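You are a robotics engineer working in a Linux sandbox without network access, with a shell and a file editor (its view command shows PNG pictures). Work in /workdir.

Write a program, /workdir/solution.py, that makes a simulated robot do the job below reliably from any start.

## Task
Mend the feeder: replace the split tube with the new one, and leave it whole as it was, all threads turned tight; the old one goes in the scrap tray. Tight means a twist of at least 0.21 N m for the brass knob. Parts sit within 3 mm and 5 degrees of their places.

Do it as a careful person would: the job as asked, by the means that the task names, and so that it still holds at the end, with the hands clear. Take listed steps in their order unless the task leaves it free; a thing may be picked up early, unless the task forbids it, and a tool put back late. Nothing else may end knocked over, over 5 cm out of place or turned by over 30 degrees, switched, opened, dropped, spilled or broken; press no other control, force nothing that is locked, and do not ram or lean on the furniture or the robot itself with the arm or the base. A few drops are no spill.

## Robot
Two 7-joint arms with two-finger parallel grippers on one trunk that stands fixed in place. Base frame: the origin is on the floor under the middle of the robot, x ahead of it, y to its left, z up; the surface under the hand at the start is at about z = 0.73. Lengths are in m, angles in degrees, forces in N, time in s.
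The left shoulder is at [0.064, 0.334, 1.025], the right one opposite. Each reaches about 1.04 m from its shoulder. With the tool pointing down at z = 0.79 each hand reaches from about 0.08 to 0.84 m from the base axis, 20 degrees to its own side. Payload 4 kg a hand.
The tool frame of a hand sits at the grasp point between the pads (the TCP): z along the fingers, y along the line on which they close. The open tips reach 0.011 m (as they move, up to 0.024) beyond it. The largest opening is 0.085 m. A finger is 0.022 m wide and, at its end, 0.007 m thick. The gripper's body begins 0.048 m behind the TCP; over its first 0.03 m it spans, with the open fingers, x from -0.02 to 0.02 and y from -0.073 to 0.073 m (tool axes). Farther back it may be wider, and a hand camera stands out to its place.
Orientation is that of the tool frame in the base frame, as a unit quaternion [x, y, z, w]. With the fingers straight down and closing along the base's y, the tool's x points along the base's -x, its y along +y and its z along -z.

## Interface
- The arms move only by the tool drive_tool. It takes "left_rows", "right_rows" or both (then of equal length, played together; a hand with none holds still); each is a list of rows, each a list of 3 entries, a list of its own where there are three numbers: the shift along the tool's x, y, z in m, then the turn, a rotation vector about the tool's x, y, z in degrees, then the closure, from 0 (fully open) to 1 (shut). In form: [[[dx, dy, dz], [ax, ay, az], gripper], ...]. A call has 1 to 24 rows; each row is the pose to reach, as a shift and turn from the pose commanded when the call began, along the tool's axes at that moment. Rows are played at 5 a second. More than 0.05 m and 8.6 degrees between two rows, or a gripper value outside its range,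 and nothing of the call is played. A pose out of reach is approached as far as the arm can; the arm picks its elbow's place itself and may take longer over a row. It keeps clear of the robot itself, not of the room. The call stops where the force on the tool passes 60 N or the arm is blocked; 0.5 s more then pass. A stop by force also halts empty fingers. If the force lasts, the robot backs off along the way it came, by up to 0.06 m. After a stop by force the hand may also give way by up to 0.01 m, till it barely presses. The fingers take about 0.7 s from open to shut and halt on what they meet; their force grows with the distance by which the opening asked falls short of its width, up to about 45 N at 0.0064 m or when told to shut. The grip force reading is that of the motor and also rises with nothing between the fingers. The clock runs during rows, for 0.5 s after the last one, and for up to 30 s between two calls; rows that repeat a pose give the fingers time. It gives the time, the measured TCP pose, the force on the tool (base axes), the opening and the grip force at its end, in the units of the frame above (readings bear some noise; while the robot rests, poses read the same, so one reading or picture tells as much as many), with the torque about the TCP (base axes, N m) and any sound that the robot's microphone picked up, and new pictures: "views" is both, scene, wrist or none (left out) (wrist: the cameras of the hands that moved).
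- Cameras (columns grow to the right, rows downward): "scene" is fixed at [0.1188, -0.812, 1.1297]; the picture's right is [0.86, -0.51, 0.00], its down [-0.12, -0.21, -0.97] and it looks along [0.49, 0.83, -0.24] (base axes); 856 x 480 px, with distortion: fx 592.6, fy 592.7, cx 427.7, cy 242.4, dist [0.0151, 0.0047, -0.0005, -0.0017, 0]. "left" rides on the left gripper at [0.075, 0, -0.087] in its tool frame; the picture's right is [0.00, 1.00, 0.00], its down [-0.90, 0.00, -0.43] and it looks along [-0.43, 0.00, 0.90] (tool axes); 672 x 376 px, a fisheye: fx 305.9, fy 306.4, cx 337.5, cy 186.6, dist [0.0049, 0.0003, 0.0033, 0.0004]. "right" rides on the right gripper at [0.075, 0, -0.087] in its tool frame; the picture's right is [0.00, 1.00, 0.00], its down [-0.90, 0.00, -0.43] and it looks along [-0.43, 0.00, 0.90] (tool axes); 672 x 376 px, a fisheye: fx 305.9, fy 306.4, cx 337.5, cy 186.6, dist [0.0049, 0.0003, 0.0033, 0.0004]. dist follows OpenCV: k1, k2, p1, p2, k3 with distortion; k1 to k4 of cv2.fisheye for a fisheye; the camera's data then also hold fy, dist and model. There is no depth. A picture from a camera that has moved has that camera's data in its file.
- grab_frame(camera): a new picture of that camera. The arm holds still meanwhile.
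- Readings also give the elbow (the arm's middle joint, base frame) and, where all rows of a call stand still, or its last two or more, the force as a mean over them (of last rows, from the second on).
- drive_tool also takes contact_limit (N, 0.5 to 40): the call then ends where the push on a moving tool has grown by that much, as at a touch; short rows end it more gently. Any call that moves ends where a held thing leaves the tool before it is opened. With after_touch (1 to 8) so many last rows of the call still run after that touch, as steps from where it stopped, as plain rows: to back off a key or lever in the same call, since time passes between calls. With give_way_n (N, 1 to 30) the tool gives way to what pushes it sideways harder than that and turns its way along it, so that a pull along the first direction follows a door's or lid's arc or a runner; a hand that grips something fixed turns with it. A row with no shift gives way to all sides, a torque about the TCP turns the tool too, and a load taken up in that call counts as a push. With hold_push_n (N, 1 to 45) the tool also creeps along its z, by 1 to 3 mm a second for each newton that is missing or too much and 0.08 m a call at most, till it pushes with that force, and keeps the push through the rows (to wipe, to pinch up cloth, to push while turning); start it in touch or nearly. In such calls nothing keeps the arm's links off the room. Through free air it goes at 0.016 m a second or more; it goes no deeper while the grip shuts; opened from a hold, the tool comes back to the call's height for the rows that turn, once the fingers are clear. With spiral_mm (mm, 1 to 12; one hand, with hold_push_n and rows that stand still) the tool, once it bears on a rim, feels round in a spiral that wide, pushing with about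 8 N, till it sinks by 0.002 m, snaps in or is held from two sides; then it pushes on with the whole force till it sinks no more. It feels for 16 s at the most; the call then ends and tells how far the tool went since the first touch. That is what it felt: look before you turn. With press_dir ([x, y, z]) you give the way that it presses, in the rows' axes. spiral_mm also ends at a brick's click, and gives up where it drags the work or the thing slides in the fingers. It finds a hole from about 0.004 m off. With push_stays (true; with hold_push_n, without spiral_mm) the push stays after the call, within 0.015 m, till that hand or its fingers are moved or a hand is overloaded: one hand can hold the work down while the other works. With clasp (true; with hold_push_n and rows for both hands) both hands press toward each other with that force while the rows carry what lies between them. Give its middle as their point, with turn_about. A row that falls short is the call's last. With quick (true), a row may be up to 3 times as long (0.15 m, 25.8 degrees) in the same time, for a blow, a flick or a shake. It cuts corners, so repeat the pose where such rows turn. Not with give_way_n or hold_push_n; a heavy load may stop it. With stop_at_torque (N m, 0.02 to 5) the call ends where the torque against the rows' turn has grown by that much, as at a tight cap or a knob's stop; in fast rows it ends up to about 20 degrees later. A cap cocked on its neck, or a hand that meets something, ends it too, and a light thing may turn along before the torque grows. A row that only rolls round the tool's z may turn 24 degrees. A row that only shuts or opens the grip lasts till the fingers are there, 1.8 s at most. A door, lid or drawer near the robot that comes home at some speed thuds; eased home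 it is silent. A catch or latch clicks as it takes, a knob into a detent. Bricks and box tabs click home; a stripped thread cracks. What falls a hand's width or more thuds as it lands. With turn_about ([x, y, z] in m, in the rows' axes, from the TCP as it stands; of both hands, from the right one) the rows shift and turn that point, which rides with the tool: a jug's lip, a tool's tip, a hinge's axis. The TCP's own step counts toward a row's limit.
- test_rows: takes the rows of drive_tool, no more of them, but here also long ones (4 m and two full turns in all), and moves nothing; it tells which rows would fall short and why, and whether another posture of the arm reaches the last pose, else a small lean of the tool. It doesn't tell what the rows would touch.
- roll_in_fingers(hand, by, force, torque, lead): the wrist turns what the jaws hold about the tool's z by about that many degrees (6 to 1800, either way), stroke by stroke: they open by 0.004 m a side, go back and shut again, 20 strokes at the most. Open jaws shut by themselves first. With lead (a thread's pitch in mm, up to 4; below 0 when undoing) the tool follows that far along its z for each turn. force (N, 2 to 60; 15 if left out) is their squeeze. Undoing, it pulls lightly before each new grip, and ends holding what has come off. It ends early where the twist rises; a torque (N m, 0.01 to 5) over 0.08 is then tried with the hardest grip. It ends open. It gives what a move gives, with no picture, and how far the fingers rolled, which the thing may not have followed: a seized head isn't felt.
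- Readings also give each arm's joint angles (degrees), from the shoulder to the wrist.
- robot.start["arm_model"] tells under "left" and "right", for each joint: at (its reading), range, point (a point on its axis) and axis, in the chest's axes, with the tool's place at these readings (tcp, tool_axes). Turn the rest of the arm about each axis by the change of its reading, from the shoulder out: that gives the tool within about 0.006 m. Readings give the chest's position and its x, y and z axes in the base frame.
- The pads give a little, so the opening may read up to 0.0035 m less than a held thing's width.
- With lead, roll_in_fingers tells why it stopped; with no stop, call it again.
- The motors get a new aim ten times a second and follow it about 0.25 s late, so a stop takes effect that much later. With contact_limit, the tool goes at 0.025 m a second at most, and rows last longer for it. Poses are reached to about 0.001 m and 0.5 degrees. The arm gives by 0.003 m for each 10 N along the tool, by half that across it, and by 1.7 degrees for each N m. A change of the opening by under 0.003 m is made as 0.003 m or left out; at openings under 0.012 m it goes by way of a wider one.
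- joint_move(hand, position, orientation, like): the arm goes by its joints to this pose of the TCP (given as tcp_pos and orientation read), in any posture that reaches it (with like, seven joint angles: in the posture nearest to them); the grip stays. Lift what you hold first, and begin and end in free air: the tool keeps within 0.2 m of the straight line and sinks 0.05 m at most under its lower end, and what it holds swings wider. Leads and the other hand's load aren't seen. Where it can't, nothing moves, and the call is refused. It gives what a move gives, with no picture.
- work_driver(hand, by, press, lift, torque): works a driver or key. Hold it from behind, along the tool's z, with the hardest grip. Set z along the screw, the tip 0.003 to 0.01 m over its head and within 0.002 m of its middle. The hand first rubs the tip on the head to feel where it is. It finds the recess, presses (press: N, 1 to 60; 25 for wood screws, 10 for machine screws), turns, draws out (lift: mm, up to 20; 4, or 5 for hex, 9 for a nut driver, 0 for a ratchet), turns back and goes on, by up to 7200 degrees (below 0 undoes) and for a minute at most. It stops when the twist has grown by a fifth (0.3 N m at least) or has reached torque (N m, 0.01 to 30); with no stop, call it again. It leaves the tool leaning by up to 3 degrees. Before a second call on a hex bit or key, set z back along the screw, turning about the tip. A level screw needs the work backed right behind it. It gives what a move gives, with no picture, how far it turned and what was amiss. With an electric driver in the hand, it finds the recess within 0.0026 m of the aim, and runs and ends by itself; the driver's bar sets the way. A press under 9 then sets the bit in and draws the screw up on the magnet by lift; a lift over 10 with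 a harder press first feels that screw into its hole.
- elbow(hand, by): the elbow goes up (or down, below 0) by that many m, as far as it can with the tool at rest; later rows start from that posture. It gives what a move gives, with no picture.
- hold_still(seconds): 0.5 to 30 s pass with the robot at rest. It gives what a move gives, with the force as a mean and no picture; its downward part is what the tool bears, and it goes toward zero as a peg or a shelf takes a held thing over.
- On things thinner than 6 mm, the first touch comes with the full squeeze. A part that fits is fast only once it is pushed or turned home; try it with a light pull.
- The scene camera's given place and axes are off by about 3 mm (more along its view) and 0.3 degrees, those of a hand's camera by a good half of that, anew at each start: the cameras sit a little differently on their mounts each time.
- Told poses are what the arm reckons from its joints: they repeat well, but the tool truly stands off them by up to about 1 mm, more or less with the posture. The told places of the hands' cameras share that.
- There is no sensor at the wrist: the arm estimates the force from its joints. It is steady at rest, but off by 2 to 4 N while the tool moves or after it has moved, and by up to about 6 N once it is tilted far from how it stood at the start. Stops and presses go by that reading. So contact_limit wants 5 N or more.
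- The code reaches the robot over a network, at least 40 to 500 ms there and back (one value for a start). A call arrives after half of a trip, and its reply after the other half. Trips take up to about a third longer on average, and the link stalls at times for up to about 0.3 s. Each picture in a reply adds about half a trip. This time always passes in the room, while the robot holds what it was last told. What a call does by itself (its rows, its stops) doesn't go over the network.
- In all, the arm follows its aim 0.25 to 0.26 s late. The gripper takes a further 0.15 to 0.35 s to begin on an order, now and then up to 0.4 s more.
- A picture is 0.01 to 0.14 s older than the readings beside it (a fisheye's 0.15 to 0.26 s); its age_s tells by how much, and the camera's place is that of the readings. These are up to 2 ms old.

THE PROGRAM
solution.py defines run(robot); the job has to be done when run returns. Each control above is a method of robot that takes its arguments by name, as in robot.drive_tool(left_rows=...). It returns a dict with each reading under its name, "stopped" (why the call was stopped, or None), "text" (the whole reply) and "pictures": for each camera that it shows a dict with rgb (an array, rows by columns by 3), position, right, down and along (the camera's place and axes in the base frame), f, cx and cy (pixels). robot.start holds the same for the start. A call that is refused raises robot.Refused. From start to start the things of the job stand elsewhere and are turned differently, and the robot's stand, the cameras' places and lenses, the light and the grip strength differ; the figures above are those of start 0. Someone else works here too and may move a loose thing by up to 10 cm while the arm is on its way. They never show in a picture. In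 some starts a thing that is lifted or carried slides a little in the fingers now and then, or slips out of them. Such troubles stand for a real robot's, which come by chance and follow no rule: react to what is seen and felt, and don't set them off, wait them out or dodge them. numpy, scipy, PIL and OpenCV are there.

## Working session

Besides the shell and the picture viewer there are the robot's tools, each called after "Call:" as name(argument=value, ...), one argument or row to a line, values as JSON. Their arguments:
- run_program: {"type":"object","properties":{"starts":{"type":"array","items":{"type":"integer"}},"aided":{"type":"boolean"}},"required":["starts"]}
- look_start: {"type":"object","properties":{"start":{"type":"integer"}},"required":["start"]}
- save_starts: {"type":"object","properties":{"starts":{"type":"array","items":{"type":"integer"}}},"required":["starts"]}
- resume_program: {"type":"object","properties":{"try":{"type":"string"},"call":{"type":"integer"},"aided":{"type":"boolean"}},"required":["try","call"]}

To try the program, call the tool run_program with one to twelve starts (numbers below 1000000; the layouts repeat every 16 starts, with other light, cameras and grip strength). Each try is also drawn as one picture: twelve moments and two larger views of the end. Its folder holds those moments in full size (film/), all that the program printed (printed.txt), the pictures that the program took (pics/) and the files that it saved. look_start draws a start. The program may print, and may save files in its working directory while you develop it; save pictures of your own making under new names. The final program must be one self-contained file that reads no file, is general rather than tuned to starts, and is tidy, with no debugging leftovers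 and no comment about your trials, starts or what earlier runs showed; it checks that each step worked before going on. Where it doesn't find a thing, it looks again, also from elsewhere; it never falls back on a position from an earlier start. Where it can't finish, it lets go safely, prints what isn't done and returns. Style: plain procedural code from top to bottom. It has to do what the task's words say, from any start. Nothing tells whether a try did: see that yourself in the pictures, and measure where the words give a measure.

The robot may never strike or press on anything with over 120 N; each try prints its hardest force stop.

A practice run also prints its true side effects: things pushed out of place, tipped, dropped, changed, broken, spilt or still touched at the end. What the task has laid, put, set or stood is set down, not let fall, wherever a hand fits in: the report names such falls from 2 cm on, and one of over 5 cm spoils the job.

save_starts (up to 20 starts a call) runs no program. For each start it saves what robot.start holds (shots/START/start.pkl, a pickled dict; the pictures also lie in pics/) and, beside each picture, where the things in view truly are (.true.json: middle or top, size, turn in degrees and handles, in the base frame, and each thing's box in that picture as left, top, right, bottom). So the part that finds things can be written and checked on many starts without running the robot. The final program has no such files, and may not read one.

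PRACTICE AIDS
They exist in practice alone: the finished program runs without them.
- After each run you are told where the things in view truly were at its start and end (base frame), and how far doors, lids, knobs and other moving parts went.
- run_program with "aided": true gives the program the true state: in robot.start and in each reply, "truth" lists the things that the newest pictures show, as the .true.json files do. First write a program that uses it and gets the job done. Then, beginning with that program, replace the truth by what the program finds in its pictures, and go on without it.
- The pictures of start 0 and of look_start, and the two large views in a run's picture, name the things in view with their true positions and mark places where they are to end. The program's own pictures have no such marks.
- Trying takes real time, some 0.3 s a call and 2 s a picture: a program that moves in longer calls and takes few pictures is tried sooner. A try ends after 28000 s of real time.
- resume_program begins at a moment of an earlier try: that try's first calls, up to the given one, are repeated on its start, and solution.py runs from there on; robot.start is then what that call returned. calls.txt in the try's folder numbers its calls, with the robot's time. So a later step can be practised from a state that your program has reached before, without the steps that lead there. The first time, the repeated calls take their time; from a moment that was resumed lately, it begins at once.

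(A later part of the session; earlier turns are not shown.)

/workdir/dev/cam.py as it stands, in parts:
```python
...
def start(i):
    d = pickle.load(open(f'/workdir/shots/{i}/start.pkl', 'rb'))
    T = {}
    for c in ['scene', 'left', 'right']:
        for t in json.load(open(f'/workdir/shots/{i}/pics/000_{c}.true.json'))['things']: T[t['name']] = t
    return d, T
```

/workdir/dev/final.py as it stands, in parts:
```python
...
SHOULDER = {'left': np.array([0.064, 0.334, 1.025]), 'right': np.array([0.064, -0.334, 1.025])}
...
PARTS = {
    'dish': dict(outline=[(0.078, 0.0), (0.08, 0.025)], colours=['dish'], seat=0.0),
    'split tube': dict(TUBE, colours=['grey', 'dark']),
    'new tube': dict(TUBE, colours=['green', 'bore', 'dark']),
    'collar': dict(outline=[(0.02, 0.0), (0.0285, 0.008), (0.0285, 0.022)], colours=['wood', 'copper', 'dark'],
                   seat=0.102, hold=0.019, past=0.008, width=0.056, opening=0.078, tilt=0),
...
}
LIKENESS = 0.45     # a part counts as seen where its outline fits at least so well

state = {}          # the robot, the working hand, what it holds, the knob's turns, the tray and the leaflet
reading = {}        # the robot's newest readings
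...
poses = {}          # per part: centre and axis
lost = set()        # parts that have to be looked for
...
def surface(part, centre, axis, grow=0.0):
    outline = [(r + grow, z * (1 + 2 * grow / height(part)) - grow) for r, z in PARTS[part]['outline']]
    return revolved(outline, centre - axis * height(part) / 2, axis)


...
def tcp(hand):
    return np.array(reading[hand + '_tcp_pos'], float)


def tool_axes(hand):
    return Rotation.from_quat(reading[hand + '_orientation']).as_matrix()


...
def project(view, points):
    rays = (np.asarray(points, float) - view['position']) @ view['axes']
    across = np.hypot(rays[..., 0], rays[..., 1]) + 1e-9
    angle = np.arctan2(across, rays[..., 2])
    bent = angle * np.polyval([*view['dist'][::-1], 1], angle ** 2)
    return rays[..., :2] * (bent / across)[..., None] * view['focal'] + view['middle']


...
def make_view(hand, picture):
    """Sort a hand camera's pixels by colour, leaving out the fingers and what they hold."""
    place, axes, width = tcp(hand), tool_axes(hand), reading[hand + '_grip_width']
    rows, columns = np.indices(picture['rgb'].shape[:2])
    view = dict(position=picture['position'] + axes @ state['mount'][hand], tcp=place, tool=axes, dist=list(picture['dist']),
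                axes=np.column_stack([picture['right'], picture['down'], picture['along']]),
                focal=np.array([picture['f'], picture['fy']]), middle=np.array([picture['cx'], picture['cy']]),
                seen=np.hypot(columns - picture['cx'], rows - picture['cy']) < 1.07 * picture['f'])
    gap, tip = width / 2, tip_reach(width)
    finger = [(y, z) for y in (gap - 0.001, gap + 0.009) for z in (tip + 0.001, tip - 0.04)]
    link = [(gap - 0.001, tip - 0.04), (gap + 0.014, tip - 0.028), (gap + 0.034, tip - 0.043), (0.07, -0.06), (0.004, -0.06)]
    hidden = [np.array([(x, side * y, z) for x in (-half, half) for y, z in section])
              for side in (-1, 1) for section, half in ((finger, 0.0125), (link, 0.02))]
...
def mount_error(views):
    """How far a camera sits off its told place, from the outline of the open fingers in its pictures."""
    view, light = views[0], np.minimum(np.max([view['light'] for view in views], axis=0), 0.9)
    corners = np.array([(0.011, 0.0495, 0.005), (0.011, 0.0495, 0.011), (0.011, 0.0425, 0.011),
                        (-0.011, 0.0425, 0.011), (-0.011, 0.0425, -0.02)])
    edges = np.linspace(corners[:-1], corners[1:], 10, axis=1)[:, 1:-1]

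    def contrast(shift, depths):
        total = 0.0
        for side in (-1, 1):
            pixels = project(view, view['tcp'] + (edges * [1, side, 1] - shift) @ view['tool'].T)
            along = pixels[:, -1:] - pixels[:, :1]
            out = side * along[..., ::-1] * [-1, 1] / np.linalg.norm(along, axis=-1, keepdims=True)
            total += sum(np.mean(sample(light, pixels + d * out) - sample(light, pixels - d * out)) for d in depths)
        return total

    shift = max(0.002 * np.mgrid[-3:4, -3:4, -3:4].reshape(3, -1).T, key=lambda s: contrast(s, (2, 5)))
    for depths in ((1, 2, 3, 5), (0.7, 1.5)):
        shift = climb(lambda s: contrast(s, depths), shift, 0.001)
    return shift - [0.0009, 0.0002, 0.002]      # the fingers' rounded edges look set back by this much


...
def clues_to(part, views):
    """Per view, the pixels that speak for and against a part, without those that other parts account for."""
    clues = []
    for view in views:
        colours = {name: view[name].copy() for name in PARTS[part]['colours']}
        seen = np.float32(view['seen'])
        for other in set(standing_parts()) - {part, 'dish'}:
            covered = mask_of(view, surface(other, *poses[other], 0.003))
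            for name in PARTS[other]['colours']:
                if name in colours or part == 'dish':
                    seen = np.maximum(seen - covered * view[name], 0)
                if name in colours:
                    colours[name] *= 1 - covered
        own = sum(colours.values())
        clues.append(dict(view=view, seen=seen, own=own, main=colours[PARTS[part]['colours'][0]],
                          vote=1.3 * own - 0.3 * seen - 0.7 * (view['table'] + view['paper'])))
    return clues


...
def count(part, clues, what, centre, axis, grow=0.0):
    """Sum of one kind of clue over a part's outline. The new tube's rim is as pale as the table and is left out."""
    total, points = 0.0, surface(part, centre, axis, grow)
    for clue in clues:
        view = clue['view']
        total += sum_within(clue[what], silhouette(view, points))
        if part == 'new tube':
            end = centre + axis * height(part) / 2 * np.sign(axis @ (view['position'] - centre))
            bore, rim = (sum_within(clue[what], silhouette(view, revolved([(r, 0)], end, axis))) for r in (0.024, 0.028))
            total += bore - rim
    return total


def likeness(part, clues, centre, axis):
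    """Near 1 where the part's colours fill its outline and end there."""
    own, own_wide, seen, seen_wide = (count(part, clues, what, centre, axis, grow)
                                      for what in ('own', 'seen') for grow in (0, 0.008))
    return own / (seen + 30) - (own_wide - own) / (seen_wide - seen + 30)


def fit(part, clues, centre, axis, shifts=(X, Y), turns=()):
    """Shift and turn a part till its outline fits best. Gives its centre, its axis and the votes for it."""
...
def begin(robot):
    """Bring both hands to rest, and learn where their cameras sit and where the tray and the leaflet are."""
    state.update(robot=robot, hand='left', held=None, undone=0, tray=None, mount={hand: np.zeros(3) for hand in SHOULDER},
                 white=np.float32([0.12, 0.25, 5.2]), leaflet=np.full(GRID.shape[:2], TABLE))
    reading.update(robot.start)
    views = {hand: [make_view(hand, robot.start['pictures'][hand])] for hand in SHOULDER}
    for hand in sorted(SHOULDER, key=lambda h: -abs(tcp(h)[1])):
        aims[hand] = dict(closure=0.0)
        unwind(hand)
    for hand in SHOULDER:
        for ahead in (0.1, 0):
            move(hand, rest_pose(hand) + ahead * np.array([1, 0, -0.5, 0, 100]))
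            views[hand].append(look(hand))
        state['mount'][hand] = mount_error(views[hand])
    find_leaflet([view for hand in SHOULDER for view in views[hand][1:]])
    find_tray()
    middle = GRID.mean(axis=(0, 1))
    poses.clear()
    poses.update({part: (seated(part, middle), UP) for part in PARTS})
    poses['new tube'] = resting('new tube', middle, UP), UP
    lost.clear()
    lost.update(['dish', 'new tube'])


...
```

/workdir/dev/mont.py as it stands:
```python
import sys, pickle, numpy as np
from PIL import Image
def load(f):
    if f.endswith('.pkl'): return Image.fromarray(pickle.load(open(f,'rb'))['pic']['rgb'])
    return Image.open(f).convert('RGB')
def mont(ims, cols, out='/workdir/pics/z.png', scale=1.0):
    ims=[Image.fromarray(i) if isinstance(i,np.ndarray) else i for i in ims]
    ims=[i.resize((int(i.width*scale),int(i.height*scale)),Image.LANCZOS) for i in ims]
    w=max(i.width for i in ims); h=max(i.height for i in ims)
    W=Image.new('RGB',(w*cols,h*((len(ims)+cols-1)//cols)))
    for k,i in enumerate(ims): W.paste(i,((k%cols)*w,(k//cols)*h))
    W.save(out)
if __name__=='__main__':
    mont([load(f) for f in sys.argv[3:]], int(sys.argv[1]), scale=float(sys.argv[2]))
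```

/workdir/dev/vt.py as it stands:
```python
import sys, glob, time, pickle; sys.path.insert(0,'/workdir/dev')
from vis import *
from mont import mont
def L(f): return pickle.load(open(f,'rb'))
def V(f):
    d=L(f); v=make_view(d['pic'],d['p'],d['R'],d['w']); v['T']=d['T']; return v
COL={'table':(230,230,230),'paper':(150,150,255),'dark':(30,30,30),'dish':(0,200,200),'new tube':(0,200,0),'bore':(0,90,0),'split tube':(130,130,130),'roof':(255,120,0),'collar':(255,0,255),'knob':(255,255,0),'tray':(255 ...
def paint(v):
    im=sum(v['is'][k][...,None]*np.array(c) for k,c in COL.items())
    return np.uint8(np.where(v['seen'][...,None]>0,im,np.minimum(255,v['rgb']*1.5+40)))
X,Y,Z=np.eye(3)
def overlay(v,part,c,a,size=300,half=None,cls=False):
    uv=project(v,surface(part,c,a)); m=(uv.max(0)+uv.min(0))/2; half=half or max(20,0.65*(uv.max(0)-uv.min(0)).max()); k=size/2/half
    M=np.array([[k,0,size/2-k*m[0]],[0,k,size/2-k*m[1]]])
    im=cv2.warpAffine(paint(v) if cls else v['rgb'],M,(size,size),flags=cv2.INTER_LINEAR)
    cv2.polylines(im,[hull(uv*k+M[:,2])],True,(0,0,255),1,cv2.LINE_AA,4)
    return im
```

```bash
cd /workdir; grep -v "as much as was asked" runs/021_start4/log.txt | cut -c1-200 
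```

```text
  1    7.8 unwind right 
  2   15.8 unwind left 
  6   19.0 mount_error [-2.051, 1.056, 2.771] 
 10   22.6 mount_error [0.172, -1.48, 0.925] 
 12   22.6 find_tray [0.736, 0.304] [0.077, 0.065] [0.73, 0.3, 0.734] 
 16   27.6 check_feeder roof shift 1.9 like 0.881 err [-0.9, 4.3, -0.0] tilt 0 
 16   27.6 find_on_rod new tube False like 0.881 
 28   44.5 examine new tube [0.788, -0.12] True like 0.828 [0.794, -0.114, 0.78] [0.0, 0.0, 1.0] err [-0.2, 3.0, 0.0] tilt 0 table 
 33   52.3 check_feeder roof shift 0.5 like 0.87 err [-0.9, 4.8, -0.0] tilt 0 
 33   52.3 check knob shift 0.5 like 0.746 err [-0.9, 4.8, 0.5] tilt 0 rod 
 35   53.7 check_feeder roof shift 0.8 like 0.869 err [-0.4, 4.1, -0.0] tilt 0 
 35   53.7 check knob shift 0.8 like 0.746 err [-0.4, 4.1, 0.5] tilt 0 rod 
 81  177.1 pick knob table True right [0.615, -0.076, 0.942, 350.091, 0.0] later 0 in hand err [2.0, 1.0, -0.1] tilt 1 [3.4, 57.9, -61.5, 54.8, 48.1, 88.6, 120.4] 
 91  199.8 let_go right [0.537, -0.222, 0.96, 193.44, -0.127] [-7.1, 32.4, -32.5, 84.2, 18.1, 68.8, -14.5] 
 92  199.8 check knob shift 2.9 like 0.732 err [0.3, 4.3, 0.5] tilt 0 table 
 96  203.2 check_feeder roof shift 1.5 like 0.956 err [-1.2, 5.0, -0.0] tilt 0 
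 96  203.2 check roof shift 1.5 like 0.957 err [-1.2, 5.0, 0.0] tilt 0 rod 
 98  204.6 check_feeder roof shift 0.9 like 0.939 err [-1.7, 4.2, -0.0] tilt 0 
 98  204.6 check roof shift 0.9 like 0.939 err [-1.7, 4.2, 0.0] tilt 0 rod 
106  215.1 pick roof table True right [0.615, -0.076, 0.917, 205.115, 0.0] later 0 in hand err [-0.2, -1.5, -0.0] tilt 0 [11.8, 50.9, -30.9, 57.6, 24.5, 77.3, -13.5] 
115  235.3 let_go right [0.64, -0.3, 0.96, 183.322, 0.219] [-9.6, 43.6, -26.6, 62.0, 18.2, 78.1, -10.9] 
116  235.3 check roof shift 4.2 like 0.976 err [0.4, 5.2, 0.0] tilt 0 table 
120  238.9 check_feeder dish shift 1.5 like 0.844 err [-0.2, 4.6, -0.0] tilt 0 
120  238.9 check collar shift 1.5 like 0.869 err [-0.2, 4.6, 0.0] tilt 0 rod 
122  240.6 check_feeder dish shift 1.5 like 0.888 err [-1.6, 3.9, -0.0] tilt 0 
122  240.6 check collar shift 1.5 like 0.927 err [-1.6, 3.9, 0.0] tilt 0 rod 
130  251.3 pick collar table True right [0.615, -0.076, 0.876, 205.098, 0.0] later 0 in hand err [0.6, -0.9, 0.2] tilt 0 [11.4, 52.6, -29.9, 61.8, 24.8, 71.4, -14.0] 
139  270.9 let_go right [0.499, 0.039, 0.96, 220.857, 0.08] [23.7, 44.2, -34.9, 63.9, 23.8, 78.5, -14.5] 
140  270.9 check collar shift 3.8 like 0.949 err [-1.3, 4.6, 0.0] tilt 0 table 
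146  281.1 check_feeder dish shift 5.4 like 0.865 err [0.5, -1.1, -0.0] tilt 0 
146  281.1 check split tube shift 5.4 like 0.684 err [0.5, -1.1, 0.0] tilt 0 rod 
148  282.9 check_feeder dish shift 1.4 like 0.83 err [-0.9, -1.3, -0.0] tilt 0 
148  282.9 check RAISED the split tube is not where it should be like 0.69
148  282.9 pick RAISED the split tube is not where it should be like 0.69
151  286.8 let_go left [0.618, -0.081, 0.96, 113.361, 40.0] [7.6, 42.1, -31.7, 81.9, -8.8, 28.6, 46.9] 
151  286.8 recover the split tube is not where it should be 
155  295.6 find_on_rod split tube False like 0.686 
167  312.6 examine split tube [0.62, -0.084] True like 0.691 [0.616, -0.076, 0.78] [0.0, 0.0, 1.0] err [-1.1, 3.6, -10.0] tilt 0 astray 
173  323.6 check split tube shift 1.3 like 0.744 err [-0.0, 2.9, -10.0] tilt 0 astray 
175  325.4 check split tube shift 3.6 like 0.781 err [-1.3, -0.5, -10.0] tilt 0 astray 
186  340.3 pick split tube tray True left [0.616, -0.081, 0.829, 123.362, 40.0] later 40 in hand err [-6.7, 0.6, 7.8] tilt 0 [12.2, 51.1, -27.2, 92.6, 0.7, 4.4, 32.6] 
192  357.5 recover the split tube did not come to rest on the tray 
199  370.2 let_go left [0.621, 0.119, 0.96, 117.833, 40.245] [-26.1, 41.0, -49.8, 94.8, -2.6, 29.5, 55.8] 
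200  370.2 check split tube shift 1.8 like 0.771 err [0.1, -1.5, 0.0] tilt 0 table 
206  379.8 check split tube shift 0.7 like 0.795 err [-0.1, -0.8, 0.0] tilt 0 table 
208  381.6 check split tube shift 0.6 like 0.845 err [-0.6, -0.7, 0.0] tilt 0 table 
216  393.4 pick split tube tray True left [0.62, 0.119, 0.827, 118.85, 30.0] later 30 in hand err [0.8, -0.2, 0.1] tilt 0 [-13.9, 49.6, -37.8, 95.5, 11.6, 22.4, 43.0] 
223  405.6 let_go left [0.736, 0.304, 0.96, 152.074, 29.872] [-20.0, 40.5, -27.1, 76.4, 3.8, 40.1, 28.3] 
224  405.6 check split tube shift 0.3 like 0.819 err [0.1, -1.2, 0.0] tilt 0 tray 
230  413.6 check new tube shift 2.1 like 0.841 err [-0.6, 5.0, 0.0] tilt 0 table 
232  415.4 check new tube shift 0.7 like 0.88 err [-1.2, 4.7, 0.0] tilt 0 table 
240  426.4 MOVED new tube [0.794, -0.117, 0.78] [0.793, -0.113, 0.78] 0
241  427.7 pick new tube rod True right [0.793, -0.112, 0.825, 206.777, 40.0] later 40 in hand err [-0.4, -1.2, -0.3] tilt 0 [17.4, 53.7, 7.7, 79.3, -60.0, 15.1, 65.7] 
247  442.9 push_over_rod new tube dz 0.0 in hand err [-0.1, -0.8, -0.1] tilt 1 
250  447.6 let_go right [0.616, -0.081, 0.96, 242.628, 40.053] [12.5, 31.0, 5.5, 95.6, -56.0, 42.3, 93.8] 
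251  447.6 check_feeder dish shift 5.5 like 0.804 err [-1.7, 4.1, -0.0] tilt 0 
251  447.6 check new tube shift 5.5 like 0.783 err [-1.7, 5.1, 0.0] tilt 0 rod 
257  457.9 check collar shift 0.2 like 0.947 err [-1.1, 4.7, 0.0] tilt 0 table 
259  460.1 check collar shift 0.9 like 0.963 err [-1.4, 3.9, 0.0] tilt 0 table 
270  473.1 pick collar rod True right [0.499, 0.043, 0.772, 220.981, 0.0] later 0 in hand err [1.5, -1.5, -0.3] tilt 0 [48.1, 52.8, 14.3, 77.6, -14.0, 51.4, 10.6] 
274  478.0 check_feeder dish shift 0.0 like 0.862 err [-1.7, 4.1, -0.0] tilt 0 
280  487.9 push_over_rod collar dz -0.2 in hand err [1.7, -0.6, 0.2] tilt 0 
283  492.3 let_go right [0.617, -0.078, 0.96, 205.294, -0.014] [32.2, 46.1, 19.3, 53.7, -14.1, 82.3, 8.7] 
284  492.3 check_feeder dish shift 0.9 like 0.861 err [-1.0, 4.6, -0.0] tilt 0 
284  492.3 check collar shift 0.9 like 0.865 err [0.0, 4.6, 0.0] tilt 0 rod 
288  495.9 check roof shift 0.6 like 0.976 err [0.9, 5.4, 0.0] tilt 0 table 
290  497.9 check roof shift 2.0 like 0.958 err [-0.9, 4.7, 0.0] tilt 0 table 
297  507.1 pick roof rod True right [0.639, -0.296, 0.794, 183.787, 0.0] later 0 in hand err [-1.3, -1.3, -0.1] tilt 0 [14.4, 52.3, 21.8, 75.6, -20.9, 56.4, 15.2] 
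305  522.5   ! drive_tool ['the right tool went since the first touch: [-0.0004, -0.0021, -0.0507]', 'stopped in row 2 (right hand): it sank and bears again, or is held from two sides'] [0.616, -0.079
305  522.5 push_over_rod roof dz 0.1 in hand err [-0.4, -1.1, -0.1] tilt 1 
308  527.0 let_go right [0.616, -0.079, 0.96, 204.966, 0.745] [31.9, 45.3, 18.6, 55.3, -13.6, 80.6, 8.4] 
309  527.0 check_feeder roof shift 0.5 like 0.954 err [-0.6, 5.1, -0.0] tilt 0 
309  527.0 check roof shift 0.5 like 0.954 err [-0.6, 4.1, 0.0] tilt 0 rod 
313  530.4 check knob shift 0.5 like 0.733 err [-0.2, 4.5, 0.5] tilt 0 table 
315  532.5 check knob shift 0.8 like 0.854 err [-0.6, 3.8, 0.5] tilt 0 table 
326  546.7 pick knob rod True right [0.537, -0.218, 0.769, 193.777, 0.0] later 0 in hand err [-0.2, -0.8, -0.3] tilt 0 [24.3, 45.3, 17.8, 97.6, -19.5, 40.2, 17.3] 
330  551.5 check_feeder roof shift 1.2 like 0.961 err [-1.8, 5.5, -0.0] tilt 0 
336  563.8   ! drive_tool ['the right tool went since the first touch: [0.0012, -0.0041, -0.0052]', 'stopped in row 2 (right hand): it sank and bears again, or is held from two sides'] [0.616, -0.079,
336  563.8 push_over_rod knob dz -0.2 in hand err [0.2, -1.5, 0.2] tilt 0 
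342  573.0 let_go right [0.616, -0.079, 0.96, 60.205, 0.385] [45.5, 52.6, 56.4, 54.7, -40.9, 89.6, -122.4] 
343  573.0 check_feeder roof shift 4.2 like 0.868 err [0.1, 1.7, -0.0] tilt 0 
343  573.0 check knob shift 4.2 like 0.745 err [0.1, 1.7, 0.5] tilt 0 rod 
347  579.2 check_feeder roof shift 4.1 like 0.867 err [-1.1, 5.6, -0.0] tilt 0 
347  579.2 check knob shift 4.1 like 0.745 err [-1.1, 5.6, 0.5] tilt 0 rod 
349  580.6 check_feeder roof shift 1.1 like 0.865 err [0.0, 5.5, -0.0] tilt 0 
349  580.6 check knob shift 1.1 like 0.755 err [0.0, 5.5, 0.5] tilt 0 rod 
384  697.8   ! roll_in_fingers ['fingers rolled: 70.0', 'strokes: 3', 'stopped: the twist at the wrist rose to the torque asked for'] [0.616, -0.078, 0.922]
387  701.4 let_go right [0.616, -0.078, 0.96, 174.041, -0.229] [13.4, 48.5, -27.8, 52.5, 20.5, 83.1, -41.3] 
388  701.4 check_feeder roof shift 0.7 like 0.873 err [0.2, 5.1, -0.0] tilt 0 
388  701.4 check knob shift 0.7 like 0.75 err [0.2, 5.1, 0.5] tilt 0 rod 
388  701.4 tighten True undone 0.0 
```

```bash
cd /workdir; cat > dev/ft.py <<'E'
import sys, glob, pickle, time, json; sys.path.insert(0,'/workdir/dev')
import numpy as np, cv2
from PIL import Image
import final as F
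from mont import mont
N = {'knob': 'brass knob', 'collar': 'wooden collar', 'roof': 'copper roof', 'dish': 'feeder dish', 'new tube': 'new tube', 'split tube': 'split tube'}
class Run:
    def __init__(s, d):
        s.d=d; x=pickle.load(open(d+'/looks.pkl','rb')); s.looks={l['n']:l for l in x['looks']}; s.leaflet=x['leaflet']
        fs=sorted(glob.glob(d+'/pics/*_left.png')+glob.glob(d+'/pics/*_right.png'),key=lambda f:int(f.split('/')[-1].split('_')[0]))
        fs=[f for f in fs if not f.split('/')[-1].startswith('000')]
        s.files=dict(zip(s.looks,fs)); assert len(fs)==len(s.looks),(len(fs),len(s.looks))
    def enter(s,n):
        l=s.looks[n]; F.state.update(l['state'],leaflet=s.leaflet); F.reading.update(l['reading']); F.poses.clear(); F.poses.update(l['poses']); F.lost.clear(); F.lost.update(l['lost']); return l
    def view(s,n,mount=None):
        l=s.enter(n); pic=dict(l['pic'],rgb=np.array(Image.open(s.files[n]).convert('RGB')))
        if mount is not None: F.state['mount']={l['hand']:mount}
        v=F.make_view(l['hand'],pic); v['rgb']=pic['rgb']; v['T']=l['T']; v['hand']=l['hand']; return v
def true(v,part):
    c=np.array(v['T'][N[part]]['centre'])
    if part=='dish': c[2]=0.7425
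    return c
COL={'table':(230,230,230),'paper':(150,150,255),'dark':(30,30,30),'dish':(0,200,200),'green':(0,200,0),'bore':(0,90,0),'grey':(130,130,130),'copper':(255,120,0),'wood':(255,0,255),'brass':(255,255,0),'red':(255,0,0)}
def paint(v):
    im=sum(v[k][...,None]*np.array(c) for k,c in COL.items())
    return np.uint8(np.where(v['seen'][...,None]>0,im,np.minimum(255,v['rgb']*1.5+40)))
def overlay(v,part,c,a,size=260,half=None,cls=False):
    uv=F.project(v,F.surface(part,c,a)); m=(uv.max(0)+uv.min(0))/2; half=half or max(20,0.7*(uv.max(0)-uv.min(0)).max()); k=size/2/half
    M=np.array([[k,0,size/2-k*m[0]],[0,k,size/2-k*m[1]]])
    im=cv2.warpAffine(paint(v) if cls else v['rgb'],M,(size,size),flags=cv2.INTER_LINEAR)
    cv2.polylines(im,[cv2.convexHull(np.int32((uv*k+M[:,2])*16))],True,(0,0,255),1,cv2.LINE_AA,4)
    return im
E
cat > dev/t3.py <<'E'
from ft import *
ims=[]
corners = np.array([(0.011, 0.0495, 0.005), (0.011, 0.0495, 0.011), (0.011, 0.0425, 0.011), (-0.011, 0.0425, 0.011), (-0.011, 0.0425, -0.02)])
for d in ('runs/021_start0','runs/021_start4'):
    r=Run(d); ns=list(r.looks)
    for k in (0,2):
        vs=[r.view(n,np.zeros(3)) for n in ns[k:k+2]]; h=vs[0]['hand']
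        e=r.looks[ns[-1]]['state']['mount'][h]
        print(d,h,(e*1e3).round(1),(F.mount_error(vs)*1e3).round(1),[r.looks[n]['reading'][h+'_grip_width'] for n in ns[k:k+2]])
        L=np.uint8(255*np.clip(np.max([v['light'] for v in vs],0),0,1)**0.5)
        im=cv2.resize(cv2.cvtColor(L,cv2.COLOR_GRAY2RGB),None,fx=3,fy=3,interpolation=cv2.INTER_LINEAR)
        v=vs[0]
        for s in (-1,1):
            px=F.project(v,v['tcp']+(corners*[1,s,1]-e-[0.0009,0.0002,0.002])@v['tool'].T)
            cv2.polylines(im,[np.int32((px*3+1)*16)],False,(255,0,0),1,cv2.LINE_AA,4)
        ims.append(np.hstack([im[640:1000,500:800],im[640:1000,1220:1520]]))
mont(ims,2)
E
python3 dev/t3.py
```

```text
runs/021_start0 left [ 2.2 -0.6 -2.8] [-0.1 -0.7 -3.4] [0.0853, 0.0853]
runs/021_start0 right [-0.1  0.5 -1.3] [ 1.6 -0.7 -1.1] [0.0853, 0.0853]
runs/021_start4 left [-2.1  1.1  2.8] [-0.6  0.3  2.5] [0.0851, 0.0851]
runs/021_start4 right [ 0.2 -1.5  0.9] [0.6 1.3 0.9] [0.0851, 0.0851]
```

```bash
cd /workdir; python3 - <<'E'
import sys; sys.path.insert(0,'dev')
from ft import *
from scipy.spatial.transform import Rotation
for s in (0,4):
    st=pickle.load(open(f'shots/{s}/start.pkl','rb'))
    r=Run(f'runs/021_start{s}')
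    for h in ('left','right'):
        R=Rotation.from_quat(st[h+'_orientation']).as_matrix(); p=st['pictures'][h]
        print(s,h,((np.array(p['position'])-st[h+'_tcp_pos'])@R*1e3).round(1),(np.array(p['along'])@R).round(4),(np.array(p['right'])@R).round(4),p['f'],p['cx'],p['cy'],p.get('age_s'))
        for l in [l for l in r.looks.values() if l['hand']==h][:3]:
            R=Rotation.from_quat(l['reading'][h+'_orientation']).as_matrix(); p=l['pic']
            print('   ',((np.array(p['position'])-l['reading'][h+'_tcp_pos'])@R*1e3).round(1),(np.array(p['along'])@R).round(4),(np.array(p['right'])@R).round(4),p['f'],p['cx'],p['cy'],p.get('age_s'))
E
```

```text
0 left [ 74.   -0.2 -87.7] [-4.302e-01  5.000e-04  9.027e-01] [-2.e-04  1.e+00 -8.e-04] 305.9 337.5 186.6 0.226
    [ 76.1   0.2 -87.1] [-4.293e-01 -6.000e-04  9.031e-01] [2.e-04 1.e+00 8.e-04] 305.9 337.5 186.6 0.234
    [ 76.6   0.3 -87.4] [-4.307e-01 -5.000e-04  9.025e-01] [8.e-04 1.e+00 9.e-04] 305.9 337.5 186.6 0.245
    [ 76.2  -0.3 -87.3] [-4.308e-01  1.000e-04  9.024e-01] [1.1e-03 1.0e+00 5.0e-04] 305.9 337.5 186.6 0.241
0 right [ 75.9  -0.9 -87.7] [-0.4294  0.001   0.9031] [ 2.1e-03  1.0e+00 -1.0e-04] 305.9 337.5 186.6 0.177
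    [ 74.5   0.9 -88. ] [-4.309e-01  1.000e-04  9.024e-01] [ 1.e-04  1.e+00 -1.e-04] 305.9 337.5 186.6 0.175
    [ 74.7   1.  -87.7] [-4.304e-01 -4.000e-04  9.026e-01] [0.0017 1.     0.0013] 305.9 337.5 186.6 0.195
    [ 75.    0.1 -87.4] [-4.331e-01 -9.000e-04  9.014e-01] [0.0022 1.     0.002 ] 305.9 337.5 186.6 0.195
4 left [ 75.8  -0.9 -87.9] [-0.4312  0.0012  0.9023] [ 9.e-04  1.e+00 -9.e-04] 305.9 337.5 186.6 0.212
    [ 74.2   1.1 -88.6] [-0.4267 -0.0019  0.9044] [-5.0e-04  1.0e+00  1.9e-03] 305.9 337.5 186.6 0.182
    [ 75.2   0.7 -88.4] [-4.314e-01 -2.000e-04  9.022e-01] [9.e-04 1.e+00 5.e-04] 305.9 337.5 186.6 0.215
    [ 74.5   1.  -88.1] [-0.4291 -0.0019  0.9033] [2.0e-04 1.0e+00 2.1e-03] 305.9 337.5 186.6 0.193
4 right [ 75.3   1.1 -87.6] [-4.315e-01  2.000e-04  9.021e-01] [-6.e-04  1.e+00 -5.e-04] 305.9 337.5 186.6 0.24
    [ 74.4  -1.4 -88.1] [-4.263e-01  6.000e-04  9.046e-01] [-7.e-04  1.e+00 -1.e-03] 305.9 337.5 186.6 0.236
    [ 75.6  -1.  -87.4] [-0.4325 -0.0013  0.9016] [-9.e-04  1.e+00  1.e-03] 305.9 337.5 186.6 0.222
    [ 75.8  -1.1 -87. ] [-0.4337 -0.0013  0.9011] [-8.0e-04  1.0e+00  1.1e-03] 305.9 337.5 186.6 0.25
```

View /workdir/pics/z.png

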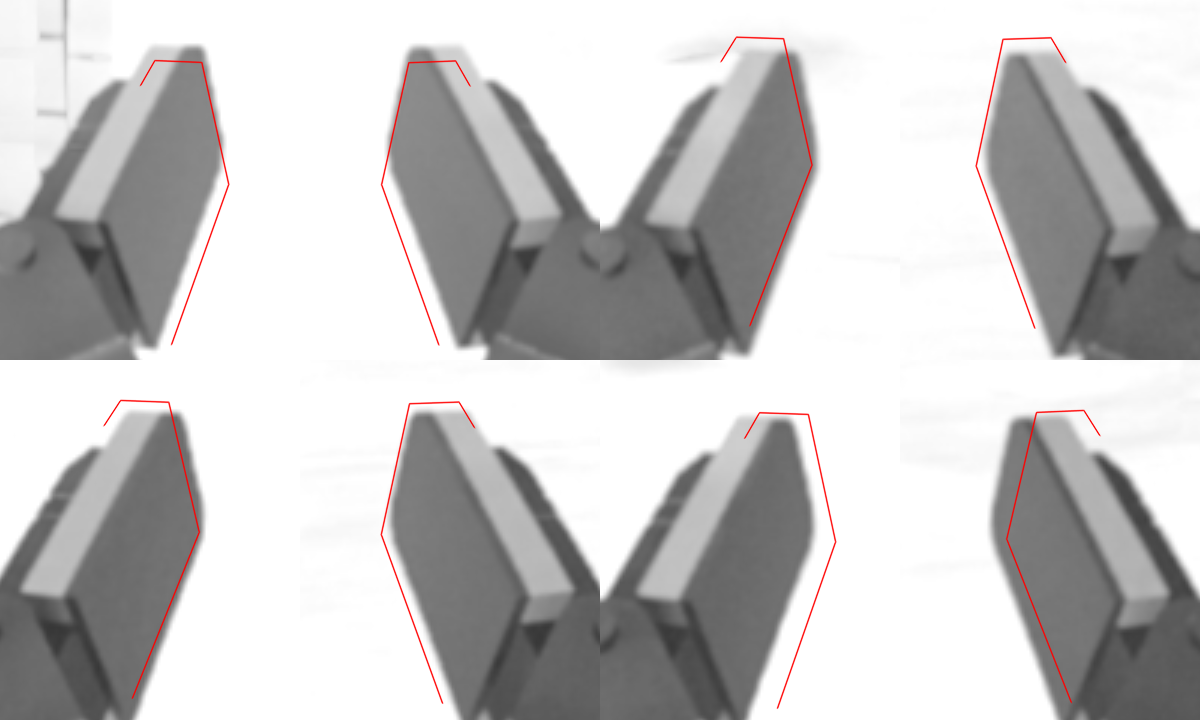

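```bash
cd /workdir; cat > dev/t4.py <<'E'
from vt import *
N={'knob':'brass knob','roof':'copper roof','llar':'wooden collar','new':'new tube','old':'split tube'}
A=[];O=[]
for run in sorted(glob.glob('runs/01[57]_*')):
    for t,n in (('knob_up','knob'),('roof_up','roof'),('llar_up','llar'),('roof_over','roof'),('knob_over','knob'),('llar_over','llar'),('llar_held','llar'),('roof_held','roof'),('knob_held','knob')):
        try: d=L(f'{run}/{t}.pkl')
        except: continue
        R=d['R']; rel=(np.array(d['pic']['position'])-d['p'])@R-[0.075,0,-0.087]
        tr=(np.array(d['T'][N[n]]['centre'])-d['p'])@R
        A.append([rel[1]*1e3,tr[1]*1e3])
    for f in glob.glob(run+'/*.pkl'):
        d=L(f); R=d['R']; O.append(np.r_[(np.array(d['pic']['position'])-d['p'])@R*1e3,np.array(d['pic']['along'])@R,np.array(d['pic']['right'])@R])
A=np.array(A); A=A[abs(A[:,1])<4]; print(len(A),A.std(0),np.corrcoef(A.T)[0,1],np.polyfit(A[:,0],A[:,1],1))
O=np.array(O); print(O.mean(0).round(4),O.std(0).round(4))
run='runs/017_start20'
for t in ('feeder0','feeder1','feeder2','feeder3','feeder4','knob_up','roof_on','roof_up','llar_on'):
    d=L(f'{run}/{t}.pkl'); R=d['R']; rel=np.array(d['pic']['position'])-d['p']-R@[0.075,0,-0.0875]
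    print(t,(rel*1e3).round(1),(rel@R*1e3).round(1),d['p'],d['pic']['position'],d['pic']['along'])
E
python3 dev/t4.py
```

```text
101 [1.01072771 0.63317698] 0.1463166228063724 [0.09166101 0.22461717]
[ 7.50166e+01 -8.00000e-03 -8.76379e+01 -4.30500e-01 -1.00000e-04
  9.02600e-01 -3.00000e-04  1.00000e+00 -1.00000e-04] [8.3270e-01 1.0028e+00 4.2960e-01 1.4000e-03 1.5000e-03 7.0000e-04
 1.4000e-03 0.0000e+00 1.6000e-03]
feeder0 [-0.1  1.   0.1] [ 0.3 -0.9 -0.1] [ 0.6017 -0.0873  0.9879] [ 0.6697 -0.0548  1.0755] [-0.3913 -0.1813 -0.9022]
feeder1 [ 0.6  1.6 -0.9] [ 1.2 -1.2  0.9] [ 0.6126 -0.082   0.9552] [ 0.6812 -0.049   1.0419] [-0.391  -0.1818 -0.9022]
feeder2 [0.2 1.8 0. ] [ 0.9  1.5 -0. ] [ 0.6129 -0.0824  0.9543] [ 0.5516 -0.0374  1.0417] [ 0.3516 -0.2519 -0.9017]
feeder3 [0.2 1.3 0.1] [-1.2  0.5 -0.1] [ 0.6127 -0.0819  0.9538] [ 0.5747 -0.1451  1.0415] [ 0.2197  0.3673 -0.9037]
feeder4 [-0.   1.3  0.1] [-1.1  0.7 -0.1] [ 0.6158 -0.0809  0.9224] [ 0.5777 -0.1441  1.0101] [ 0.219   0.3681 -0.9036]
knob_up [0.3 1.2 0. ] [ 0.8 -0.9 -0.1] [ 0.6157 -0.0804  0.9547] [ 0.6841 -0.047   1.042 ] [-0.3923 -0.1865 -0.9007]
roof_on [-0.1  1.4 -0. ] [ 0.5 -1.3  0. ] [ 0.6143 -0.0805  0.954 ] [ 0.683  -0.0472  1.0408] [-0.3975 -0.1846 -0.8988]
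roof_up [ 0.   1.7 -0.1] [ 0.7 -1.6  0.1] [ 0.6148 -0.081   0.9721] [ 0.6833 -0.0478  1.0592] [-0.3965 -0.1827 -0.8997]
llar_on [ 0.4  1.4 -0. ] [ 1.  -1.1  0. ] [ 0.6145 -0.0808  0.9545] [ 0.6832 -0.0475  1.0417] [-0.3948 -0.1838 -0.9002]
```

```bash
cd /workdir; python3 - <<'E'
s=open('dev/final.py').read()
s=s.replace("view = dict(position=picture['position'] + axes @ state['mount'][hand], tcp=place","view = dict(position=place + axes @ state['mount'][hand], tcp=place")
s=s.replace("""tray=None, mount={hand: np.zeros(3) for hand in SHOULDER},
                 white=""","""tray=None,
                 white=""")
s=s.replace("""    reading.update(robot.start)
""","""    reading.update(robot.start)
    state['mount'] = {hand: (robot.start['pictures'][hand]['position'] - tcp(hand)) @ tool_axes(hand) for hand in SHOULDER}
""")
s=s.replace("state['mount'][hand] = mount_error(views[hand])","state['mount'][hand] += mount_error(views[hand])")
s=s.replace("    return shift - [0.0009, 0.0002, 0.002]      # the fingers' rounded edges look set back by this much","    return shift - EDGE_BIAS")
s=s.replace("LIKENESS = 0.45 ","EDGE_BIAS = np.array([0.0, 0.0, 0.0])\nLIKENESS = 0.45 ")
open('dev/final.py','w').write(s)
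E
cat > dev/t5.py <<'E'
from ft import *
from scipy.spatial.transform import Rotation
from multiprocessing import Pool
NOM=np.array([0.075,0,-0.0876])
def V(f,m):
    d=pickle.load(open(f,'rb')); h=d['hand']
    F.state.update(mount={h:m},held=None,hand=h,undone=0,white=np.float32([0.12,0.25,5.2]))
    F.reading.update({h+'_tcp_pos':d['p'],h+'_orientation':Rotation.from_matrix(d['R']).as_quat(),h+'_grip_width':d['w']})
    v=F.make_view(h,d['pic']); v['T']=d['T']; v['hand']=h; v['rgb']=d['pic']['rgb']; return v
def one(run):
    out={}
    vs=[V(f'{run}/feeder0.pkl',NOM)]; h=vs[0]['hand']; vs.append(V(f'{run}/survey_{h}.pkl',NOM)); vs.append(V(f'{run}/feeder1.pkl',NOM))
    e=F.mount_error(vs); out['e']=e*1e3
    for t,part in (('feeder1','roof'),('feeder2','roof'),('feeder3','roof'),('feeder1','knob'),('roof_on','roof'),('llar_on','collar'),('llar_on','dish'),('rod','dish'),('llar_far','collar'),('llar_near','collar'),('roof_far','roof'),('roof_near','roof'),('knob_far','knob'),('knob_near','knob'),('knob_at','knob'),('new0','new tube'),('new1','new tube'),('old1','split tube'),('old1','dish')):
        try: v=V(f'{run}/{t}.pkl',NOM+e)
        except FileNotFoundError: continue
        if v['hand']!=h: continue
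        F.poses.clear(); F.poses.update({p:(true(v,p),F.UP) for p in N if N[p] in v['T']})
        cl=F.clues_to(part,[v]); c=true(v,part)
        p,_,_=F.fit(part,cl,c+[0.002,0.002,0],F.UP); lk=F.likeness(part,cl,p,F.UP)
        fw=v['tool'][:,0]*[1,1,0]; fw/=np.linalg.norm(fw)
        q=F.fit(part,cl,p,F.UP,np.eye(3))[0]
        out[t+'/'+part]=np.r_[(p-c)@fw*1e3,(p-c)@v['tool'][:,1]*1e3,(q-c)[2]*1e3,lk]
    return out
if __name__=='__main__':
    R=Pool(2).map(one,sorted(glob.glob('runs/01[57]_*')))
    for k in dict.fromkeys(k for r in R for k in r):
        a=np.array([r[k] for r in R if k in r]); print(f'{k:22}',len(a),np.median(a,0).round(2),a.std(0).round(2),a[:,-1].min().round(2))
E
python3 dev/t5.py
```

```text
e                      18 [0.83 0.27 1.85] [1.64 1.32 2.2 ] -1.79
feeder1/roof           18 [ 2.04 -0.16 -2.98  0.88] [0.87 0.67 1.28 0.02] 0.83
feeder2/roof           18 [ 2.16 -0.21 -2.98  0.89] [1.09 0.61 0.79 0.02] 0.8
feeder3/roof           18 [ 2.09  0.06 -2.98  0.88] [0.94 0.64 0.59 0.01] 0.85
feeder1/knob           18 [ -0.61  -0.3  -11.44   0.75] [1.25 0.53 2.76 0.03] 0.72
roof_on/roof           18 [ 2.45 -0.17 -2.74  0.95] [0.86 0.93 0.59 0.01] 0.91
llar_on/collar         16 [ 3.14 -0.38 -3.22  0.87] [1.17 1.   1.22 0.02] 0.84
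llar_on/dish           16 [ 1.65  0.09 -8.72  0.82] [1.08 0.88 1.01 0.03] 0.76
rod/dish               14 [ 1.24  0.53 -8.13  0.8 ] [0.86 0.81 1.1  0.02] 0.72
llar_far/collar        12 [ 1.14 -0.46  0.62  0.92] [0.94 0.82 5.21 0.06] 0.73
llar_near/collar       12 [ 2.67 -0.23 -1.87  0.94] [0.95 0.94 2.04 0.04] 0.82
roof_far/roof          10 [ 1.19 -0.52 -3.16  0.97] [1.27 0.67 0.72 0.  ] 0.97
roof_near/roof         10 [ 1.15 -0.29 -2.51  0.96] [0.74 0.69 0.72 0.01] 0.95
knob_far/knob          9 [  0.72  -0.41 -35.56   0.74] [0.86 0.93 8.66 0.02] 0.72
knob_near/knob         9 [ 1.4  -0.01 -8.35  0.84] [0.89 0.74 1.24 0.01] 0.82
old1/split tube        3 [  1.98  -0.6  -28.16   0.74] [3.45 1.37 9.07 0.03] 0.7
old1/dish              3 [ 1.67  0.36 -6.06  0.85] [0.7  0.36 0.46 0.01] 0.84
new0/new tube          11 [  2.29  -0.35 -11.45   0.81] [0.81 1.02 3.2  0.05] 0.69
new1/new tube          11 [ 1.83 -0.51 -5.29  0.83] [0.51 0.89 1.03 0.06] 0.68
knob_at/knob           6 [ 1.89 -0.21 -3.85  0.86] [0.51 0.79 0.83 0.01] 0.83
```

```bash
cd /workdir; python3 - <<'E'
s=open('dev/final.py').read()
s=s.replace("EDGE_BIAS = np.array([0.0, 0.0, 0.0])\n","EDGE_BIAS = np.array([0.001, 0.0, 0.002])      # the fingers' rounded edges look set back by this much\n")
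s=s.replace("""        clues.append(dict(view=view, seen=seen, own=own, main=colours[PARTS[part]['colours'][0]],
                          vote=1.3 * own - 0.3 * seen - 0.7 * (view['table'] + view['paper'])))
""","""        vote = 1.3 * own - 0.3 * seen - 0.7 * (view['table'] + view['paper'])
        if 'copper' not in colours:     # the outermost pixels of these parts pass for table
            vote = cv2.dilate(vote, cv2.getStructuringElement(cv2.MORPH_CROSS, (3, 3)))
        clues.append(dict(view=view, seen=seen, own=own, main=colours[PARTS[part]['colours'][0]], vote=vote))
""")
s=s.replace("""The new tube's rim is as pale as the table and is left out.""","""A tube's rim is as pale as the table and is left out.""")
s=s.replace("""        if part == 'new tube':
            end = centre""","""        if 'tube' in part:
            end = centre""")
open('dev/final.py','w').write(s)
E
python3 dev/t5.py; grep -v "as much as was asked" runs/021_start0/log.txt | cut -c1-260 | awk 'NR>62' | head -32
```

```text
e                      18 [-0.17  0.27 -0.15] [1.64 1.32 2.2 ] -3.79
feeder1/roof           18 [ 0.19 -0.36 -1.04  0.89] [0.68 0.64 1.29 0.04] 0.73
feeder2/roof           18 [ 0.75 -0.4  -1.11  0.89] [1.19 0.63 0.79 0.02] 0.82
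feeder3/roof           18 [ 0.26  0.21 -0.96  0.9 ] [0.87 0.7  0.58 0.01] 0.86
feeder1/knob           18 [-1.09 -0.32 -3.88  0.77] [0.87 0.55 2.33 0.03] 0.74
roof_on/roof           18 [ 0.64 -0.34 -0.78  0.96] [0.75 0.94 0.6  0.01] 0.93
llar_on/collar         16 [ 1.22 -0.5  -1.61  0.88] [1.02 0.86 1.23 0.01] 0.85
llar_on/dish           16 [ 1.03 -0.34 -3.36  0.84] [1.25 0.97 0.93 0.03] 0.77
rod/dish               14 [ 0.58 -0.05 -3.29  0.81] [0.72 0.76 1.09 0.03] 0.73
llar_far/collar        12 [-0.11 -0.38  3.4   0.91] [0.94 0.72 5.67 0.07] 0.72
llar_near/collar       12 [ 0.86 -0.17  0.04  0.95] [1.   0.73 1.78 0.05] 0.79
roof_far/roof          10 [-0.05 -0.58 -0.86  0.97] [1.14 0.64 0.72 0.  ] 0.97
roof_near/roof         10 [-0.18 -0.38 -0.49  0.96] [0.78 0.8  0.75 0.01] 0.93
knob_far/knob          9 [-0.99 -0.5  -9.3   0.75] [0.98 0.86 5.36 0.02] 0.73
knob_near/knob         9 [-0.87 -0.09 -0.64  0.86] [0.82 0.72 1.1  0.01] 0.84
old1/split tube        3 [-1.06 -0.23 11.22  0.91] [1.1  0.16 6.31 0.01] 0.89
old1/dish              3 [-0.6  -0.21 -2.23  0.86] [1.17 0.42 0.42 0.01] 0.84
new0/new tube          11 [ 0.23 -0.25 -1.67  0.81] [0.8  0.97 2.66 0.04] 0.7
new1/new tube          11 [-0.38 -0.69 -0.67  0.84] [0.43 0.88 0.83 0.06] 0.69
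knob_at/knob           6 [-0.68 -0.36  0.99  0.88] [0.45 0.73 1.   0.01] 0.86
247  395.9 pick roof rod True right [0.683, -0.341, 0.794, 179.328, 0.0] later 0 in hand err [0.3, -0.4, 0.0] tilt 0 [-14.0, 59.8, -29.8, 62.9, 28.5, 64.0, -16.0] 
255  425.8   ! drive_tool ['the right tool went since the first touch: [-0.0023, 0.0007, 0.001]'] [0.577, -0.168, 0.908]
255  425.8 push_over_rod roof dz 1.0 in hand err [-0.3, -0.2, -0.0] tilt 1 
256  427.9 let_go RAISED the right hand fell short like 0.881
259  431.7 let_go right [0.57, -0.166, 0.96, 196.908, -0.063] [-1.5, 39.1, -36.1, 73.9, 22.8, 73.8, -17.6] 
261  434.6 recover the right hand fell short 
265  438.4 check knob shift 0.1 like 0.779 err [-1.6, -1.7, 0.5] tilt 0 table 
267  440.2 check knob shift 0.7 like 0.868 err [-1.0, -1.3, 0.5] tilt 0 table 
273  448.4 pick knob rod True right [0.518, -0.021, 0.769, 214.568, 0.0] later 0 in hand err [-1.3, -0.3, -0.3] tilt 0 [15.9, 55.5, -33.6, 82.3, 35.0, 52.7, -24.8] 
277  452.8 check_feeder roof shift 1.0 like 0.969 err [-0.8, -1.8, -0.0] tilt 0 
281  457.1 push_over_rod knob dz -0.2 in hand err [-0.8, 0.1, 0.2] tilt 0 
287  467.3 let_go right [0.579, -0.168, 0.96, 52.678, 0.339] [51.7, 54.9, 81.5, 73.8, -53.6, 92.7, -107.4] 
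288  467.3 check_feeder roof shift 2.9 like 0.864 err [-1.6, -0.5, -0.0] tilt 0 
288  467.3 check knob shift 2.9 like 0.793 err [-1.6, -0.5, 0.5] tilt 0 rod 
294  475.4 check_feeder roof shift 0.7 like 0.868 err [-1.6, -1.2, -0.0] tilt 0 
294  475.4 check knob shift 0.7 like 0.789 err [-1.6, -1.2, 0.5] tilt 0 rod 
296  476.3 check_feeder roof shift 0.3 like 0.87 err [-1.5, -1.0, -0.0] tilt 0 
296  476.3 check knob shift 0.3 like 0.786 err [-1.5, -1.0, 0.5] tilt 0 rod 
311  503.9   ! drive_tool ['stopped in row 3 (right hand): the torque grew by the amount asked'] [0.578, -0.167, 0.929]
313  508.3   ! drive_tool ['right hand out of reach, approached as far as the arm can: row 6 (row 6: joint 6, 7 at its end (1 is at the shoulder); short by 0.002 m and 23.0 degre'] [0.577, -0.166, 0.928]
313  508.3 tighten RAISED the right hand fell short like 0.786
316  512.2 let_go right [0.577, -0.166, 0.96, 421.183, -0.35] [-10.4, 78.4, -116.1, 72.8, 86.2, 117.8, 175.2] 
317  512.9   ! drive_tool ['right hand out of reach, approached as far as the arm can: row 1 (row 1: joint 6, 7 at its end (1 is at the shoulder); short by 0.021 m and 0.0 degree'] [0.574, -0.166, 0.96]
317  512.9 recover RAISED the right hand fell short like 0.786
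320  515.2 let_go right [0.574, -0.166, 0.96, 421.081, -0.435] [-10.4, 78.4, -116.2, 72.3, 86.0, 117.9, 175.5] 
321  516.0   ! drive_tool ['right hand out of reach, approached as far as the arm can: row 1 (row 1: joint 6, 7 at its end (1 is at the shoulder); short by 0.011 m and 0.0 degree'] [0.573, -0.166, 0.97]
322  525.1 unwind right 
322  525.1 recover the right hand fell short 
326  528.1 check_feeder roof shift 0.4 like 0.868 err [-1.9, -0.2, -0.0] tilt 0 
326  528.1 check knob shift 0.4 like 0.802 err [-1.9, -0.2, -0.9] tilt 0 rod 
328  529.0 check_feeder roof shift 0.3 like 0.867 err [-1.6, -0.1, -0.0] tilt 0 
328  529.0 check knob shift 0.3 like 0.808 err [-1.6, -0.1, -0.9] tilt 0 rod 
```

```bash
cd /workdir; cut -c1-330 runs/021_start0/log.txt | awk '$1>=247 && $1<=256'; cut -c1-330 runs/021_start4/log.txt | awk '$1>=297 && $1<=305'; cut -c1-330 runs/021_start4/log.txt | awk '$1>=186 && $1<=192'; grep -v "as much as was asked" runs/021_start0/log.txt | cut -c1-250 | awk '$1>328' | grep -v "check\|out of reach, app" | head -12; sed -n '247,256p' runs/021_start0/calls.txt
```

```text
247  395.9 pick roof rod True right [0.683, -0.341, 0.794, 179.328, 0.0] later 0 in hand err [0.3, -0.4, 0.0] tilt 0 [-14.0, 59.8, -29.8, 62.9, 28.5, 64.0, -16.0] 
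254  405.0   ! drive_tool ["stopped in row 8 (right hand): the force on the tool changed by as much as was asked; the commanded pose now lies on the row's line, as far along as t"] [0.579, -0.169, 0.944]
255  425.8   ! drive_tool ['the right tool went since the first touch: [-0.0023, 0.0007, 0.001]'] [0.577, -0.168, 0.908]
255  425.8 push_over_rod roof dz 1.0 in hand err [-0.3, -0.2, -0.0] tilt 1 
256  427.9 let_go RAISED the right hand fell short like 0.881
297  507.1 pick roof rod True right [0.639, -0.296, 0.794, 183.787, 0.0] later 0 in hand err [-1.3, -1.3, -0.1] tilt 0 [14.4, 52.3, 21.8, 75.6, -20.9, 56.4, 15.2] 
304  517.0   ! drive_tool ["stopped in row 6 (right hand): the force on the tool changed by as much as was asked; the commanded pose now lies on the row's line, as far along as t"] [0.616, -0.077, 0.957]
305  522.5   ! drive_tool ['the right tool went since the first touch: [-0.0004, -0.0021, -0.0507]', 'stopped in row 2 (right hand): it sank and bears again, or is held from two sides'] [0.616, -0.079, 0.906]
305  522.5 push_over_rod roof dz 0.1 in hand err [-0.4, -1.1, -0.1] tilt 1 
186  340.3 pick split tube tray True left [0.616, -0.081, 0.829, 123.362, 40.0] later 40 in hand err [-6.7, 0.6, 7.8] tilt 0 [12.2, 51.1, -27.2, 92.6, 0.7, 4.4, 32.6] 
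192  357.5 recover the split tube did not come to rest on the tray 
346  568.9   ! drive_tool ['stopped in row 3 (right hand): the torque grew by the amount asked'] [0.578, -0.167, 0.926]
348  573.7 tighten RAISED the right hand fell short like 0.808
350  575.9 let_go RAISED the right hand fell short like 0.808
350  575.9 recover RAISED the right hand fell short like 0.808
353  579.4 let_go right [0.576, -0.166, 0.96, 421.024, -0.197] [-10.1, 78.4, -116.3, 72.1, 86.3, 118.1, 175.4] 
355  589.3 unwind right 
355  589.3 recover the right hand fell short 
374  608.3   ! drive_tool ['stopped in row 4 (right hand): the torque grew by the amount asked'] [0.578, -0.167, 0.924]
376  612.7 tighten RAISED the right hand fell short like 0.801
378  614.9 let_go RAISED the right hand fell short like 0.801
378  614.9 recover RAISED the right hand fell short like 0.801
381  618.4 let_go right [0.576, -0.166, 0.96, 421.179, -0.65] [-10.3, 78.8, -116.9, 72.6, 86.4, 118.1, 175.3] 
247 395.9 s drive_tool
248 396.0 s test_rows
249 398.1 s drive_tool
250 400.5 s drive_tool
251 401.2 s drive_tool
252 402.0 s drive_tool
253 402.8 s drive_tool
254 405.0 s drive_tool
255 425.8 s drive_tool
256 427.9 s drive_tool
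```

```bash
cd /workdir; cat > solution.py <<'E'
import numpy as np
def run(robot):
    def show(tag, r):
        print(tag, r['time'], r['right_tcp_pos'], r['right_orientation'], r['right_ft_force'], [l for l in r['text'].split('\n') if not l.startswith(('left_', 'right_', 'chest', 'time', 'taken')) and 'joints allow' not in l])
    show('start', robot.start)
    z = [[0,0,0],[0,0,0],1.0]
    show('spiral', robot.drive_tool(right_rows=[z,z], hold_push_n=8, spiral_mm=5))
    show('still', robot.drive_tool(right_rows=[z,z]))
    show('open', robot.drive_tool(right_rows=[[[0,0,0],[0,0,0],0.46]]))
    r = robot.grab_frame(camera='right')
    print([(t['name'], t.get('centre'), t.get('tilt')) for t in r['truth']])
E
```

```text
(no output)
```

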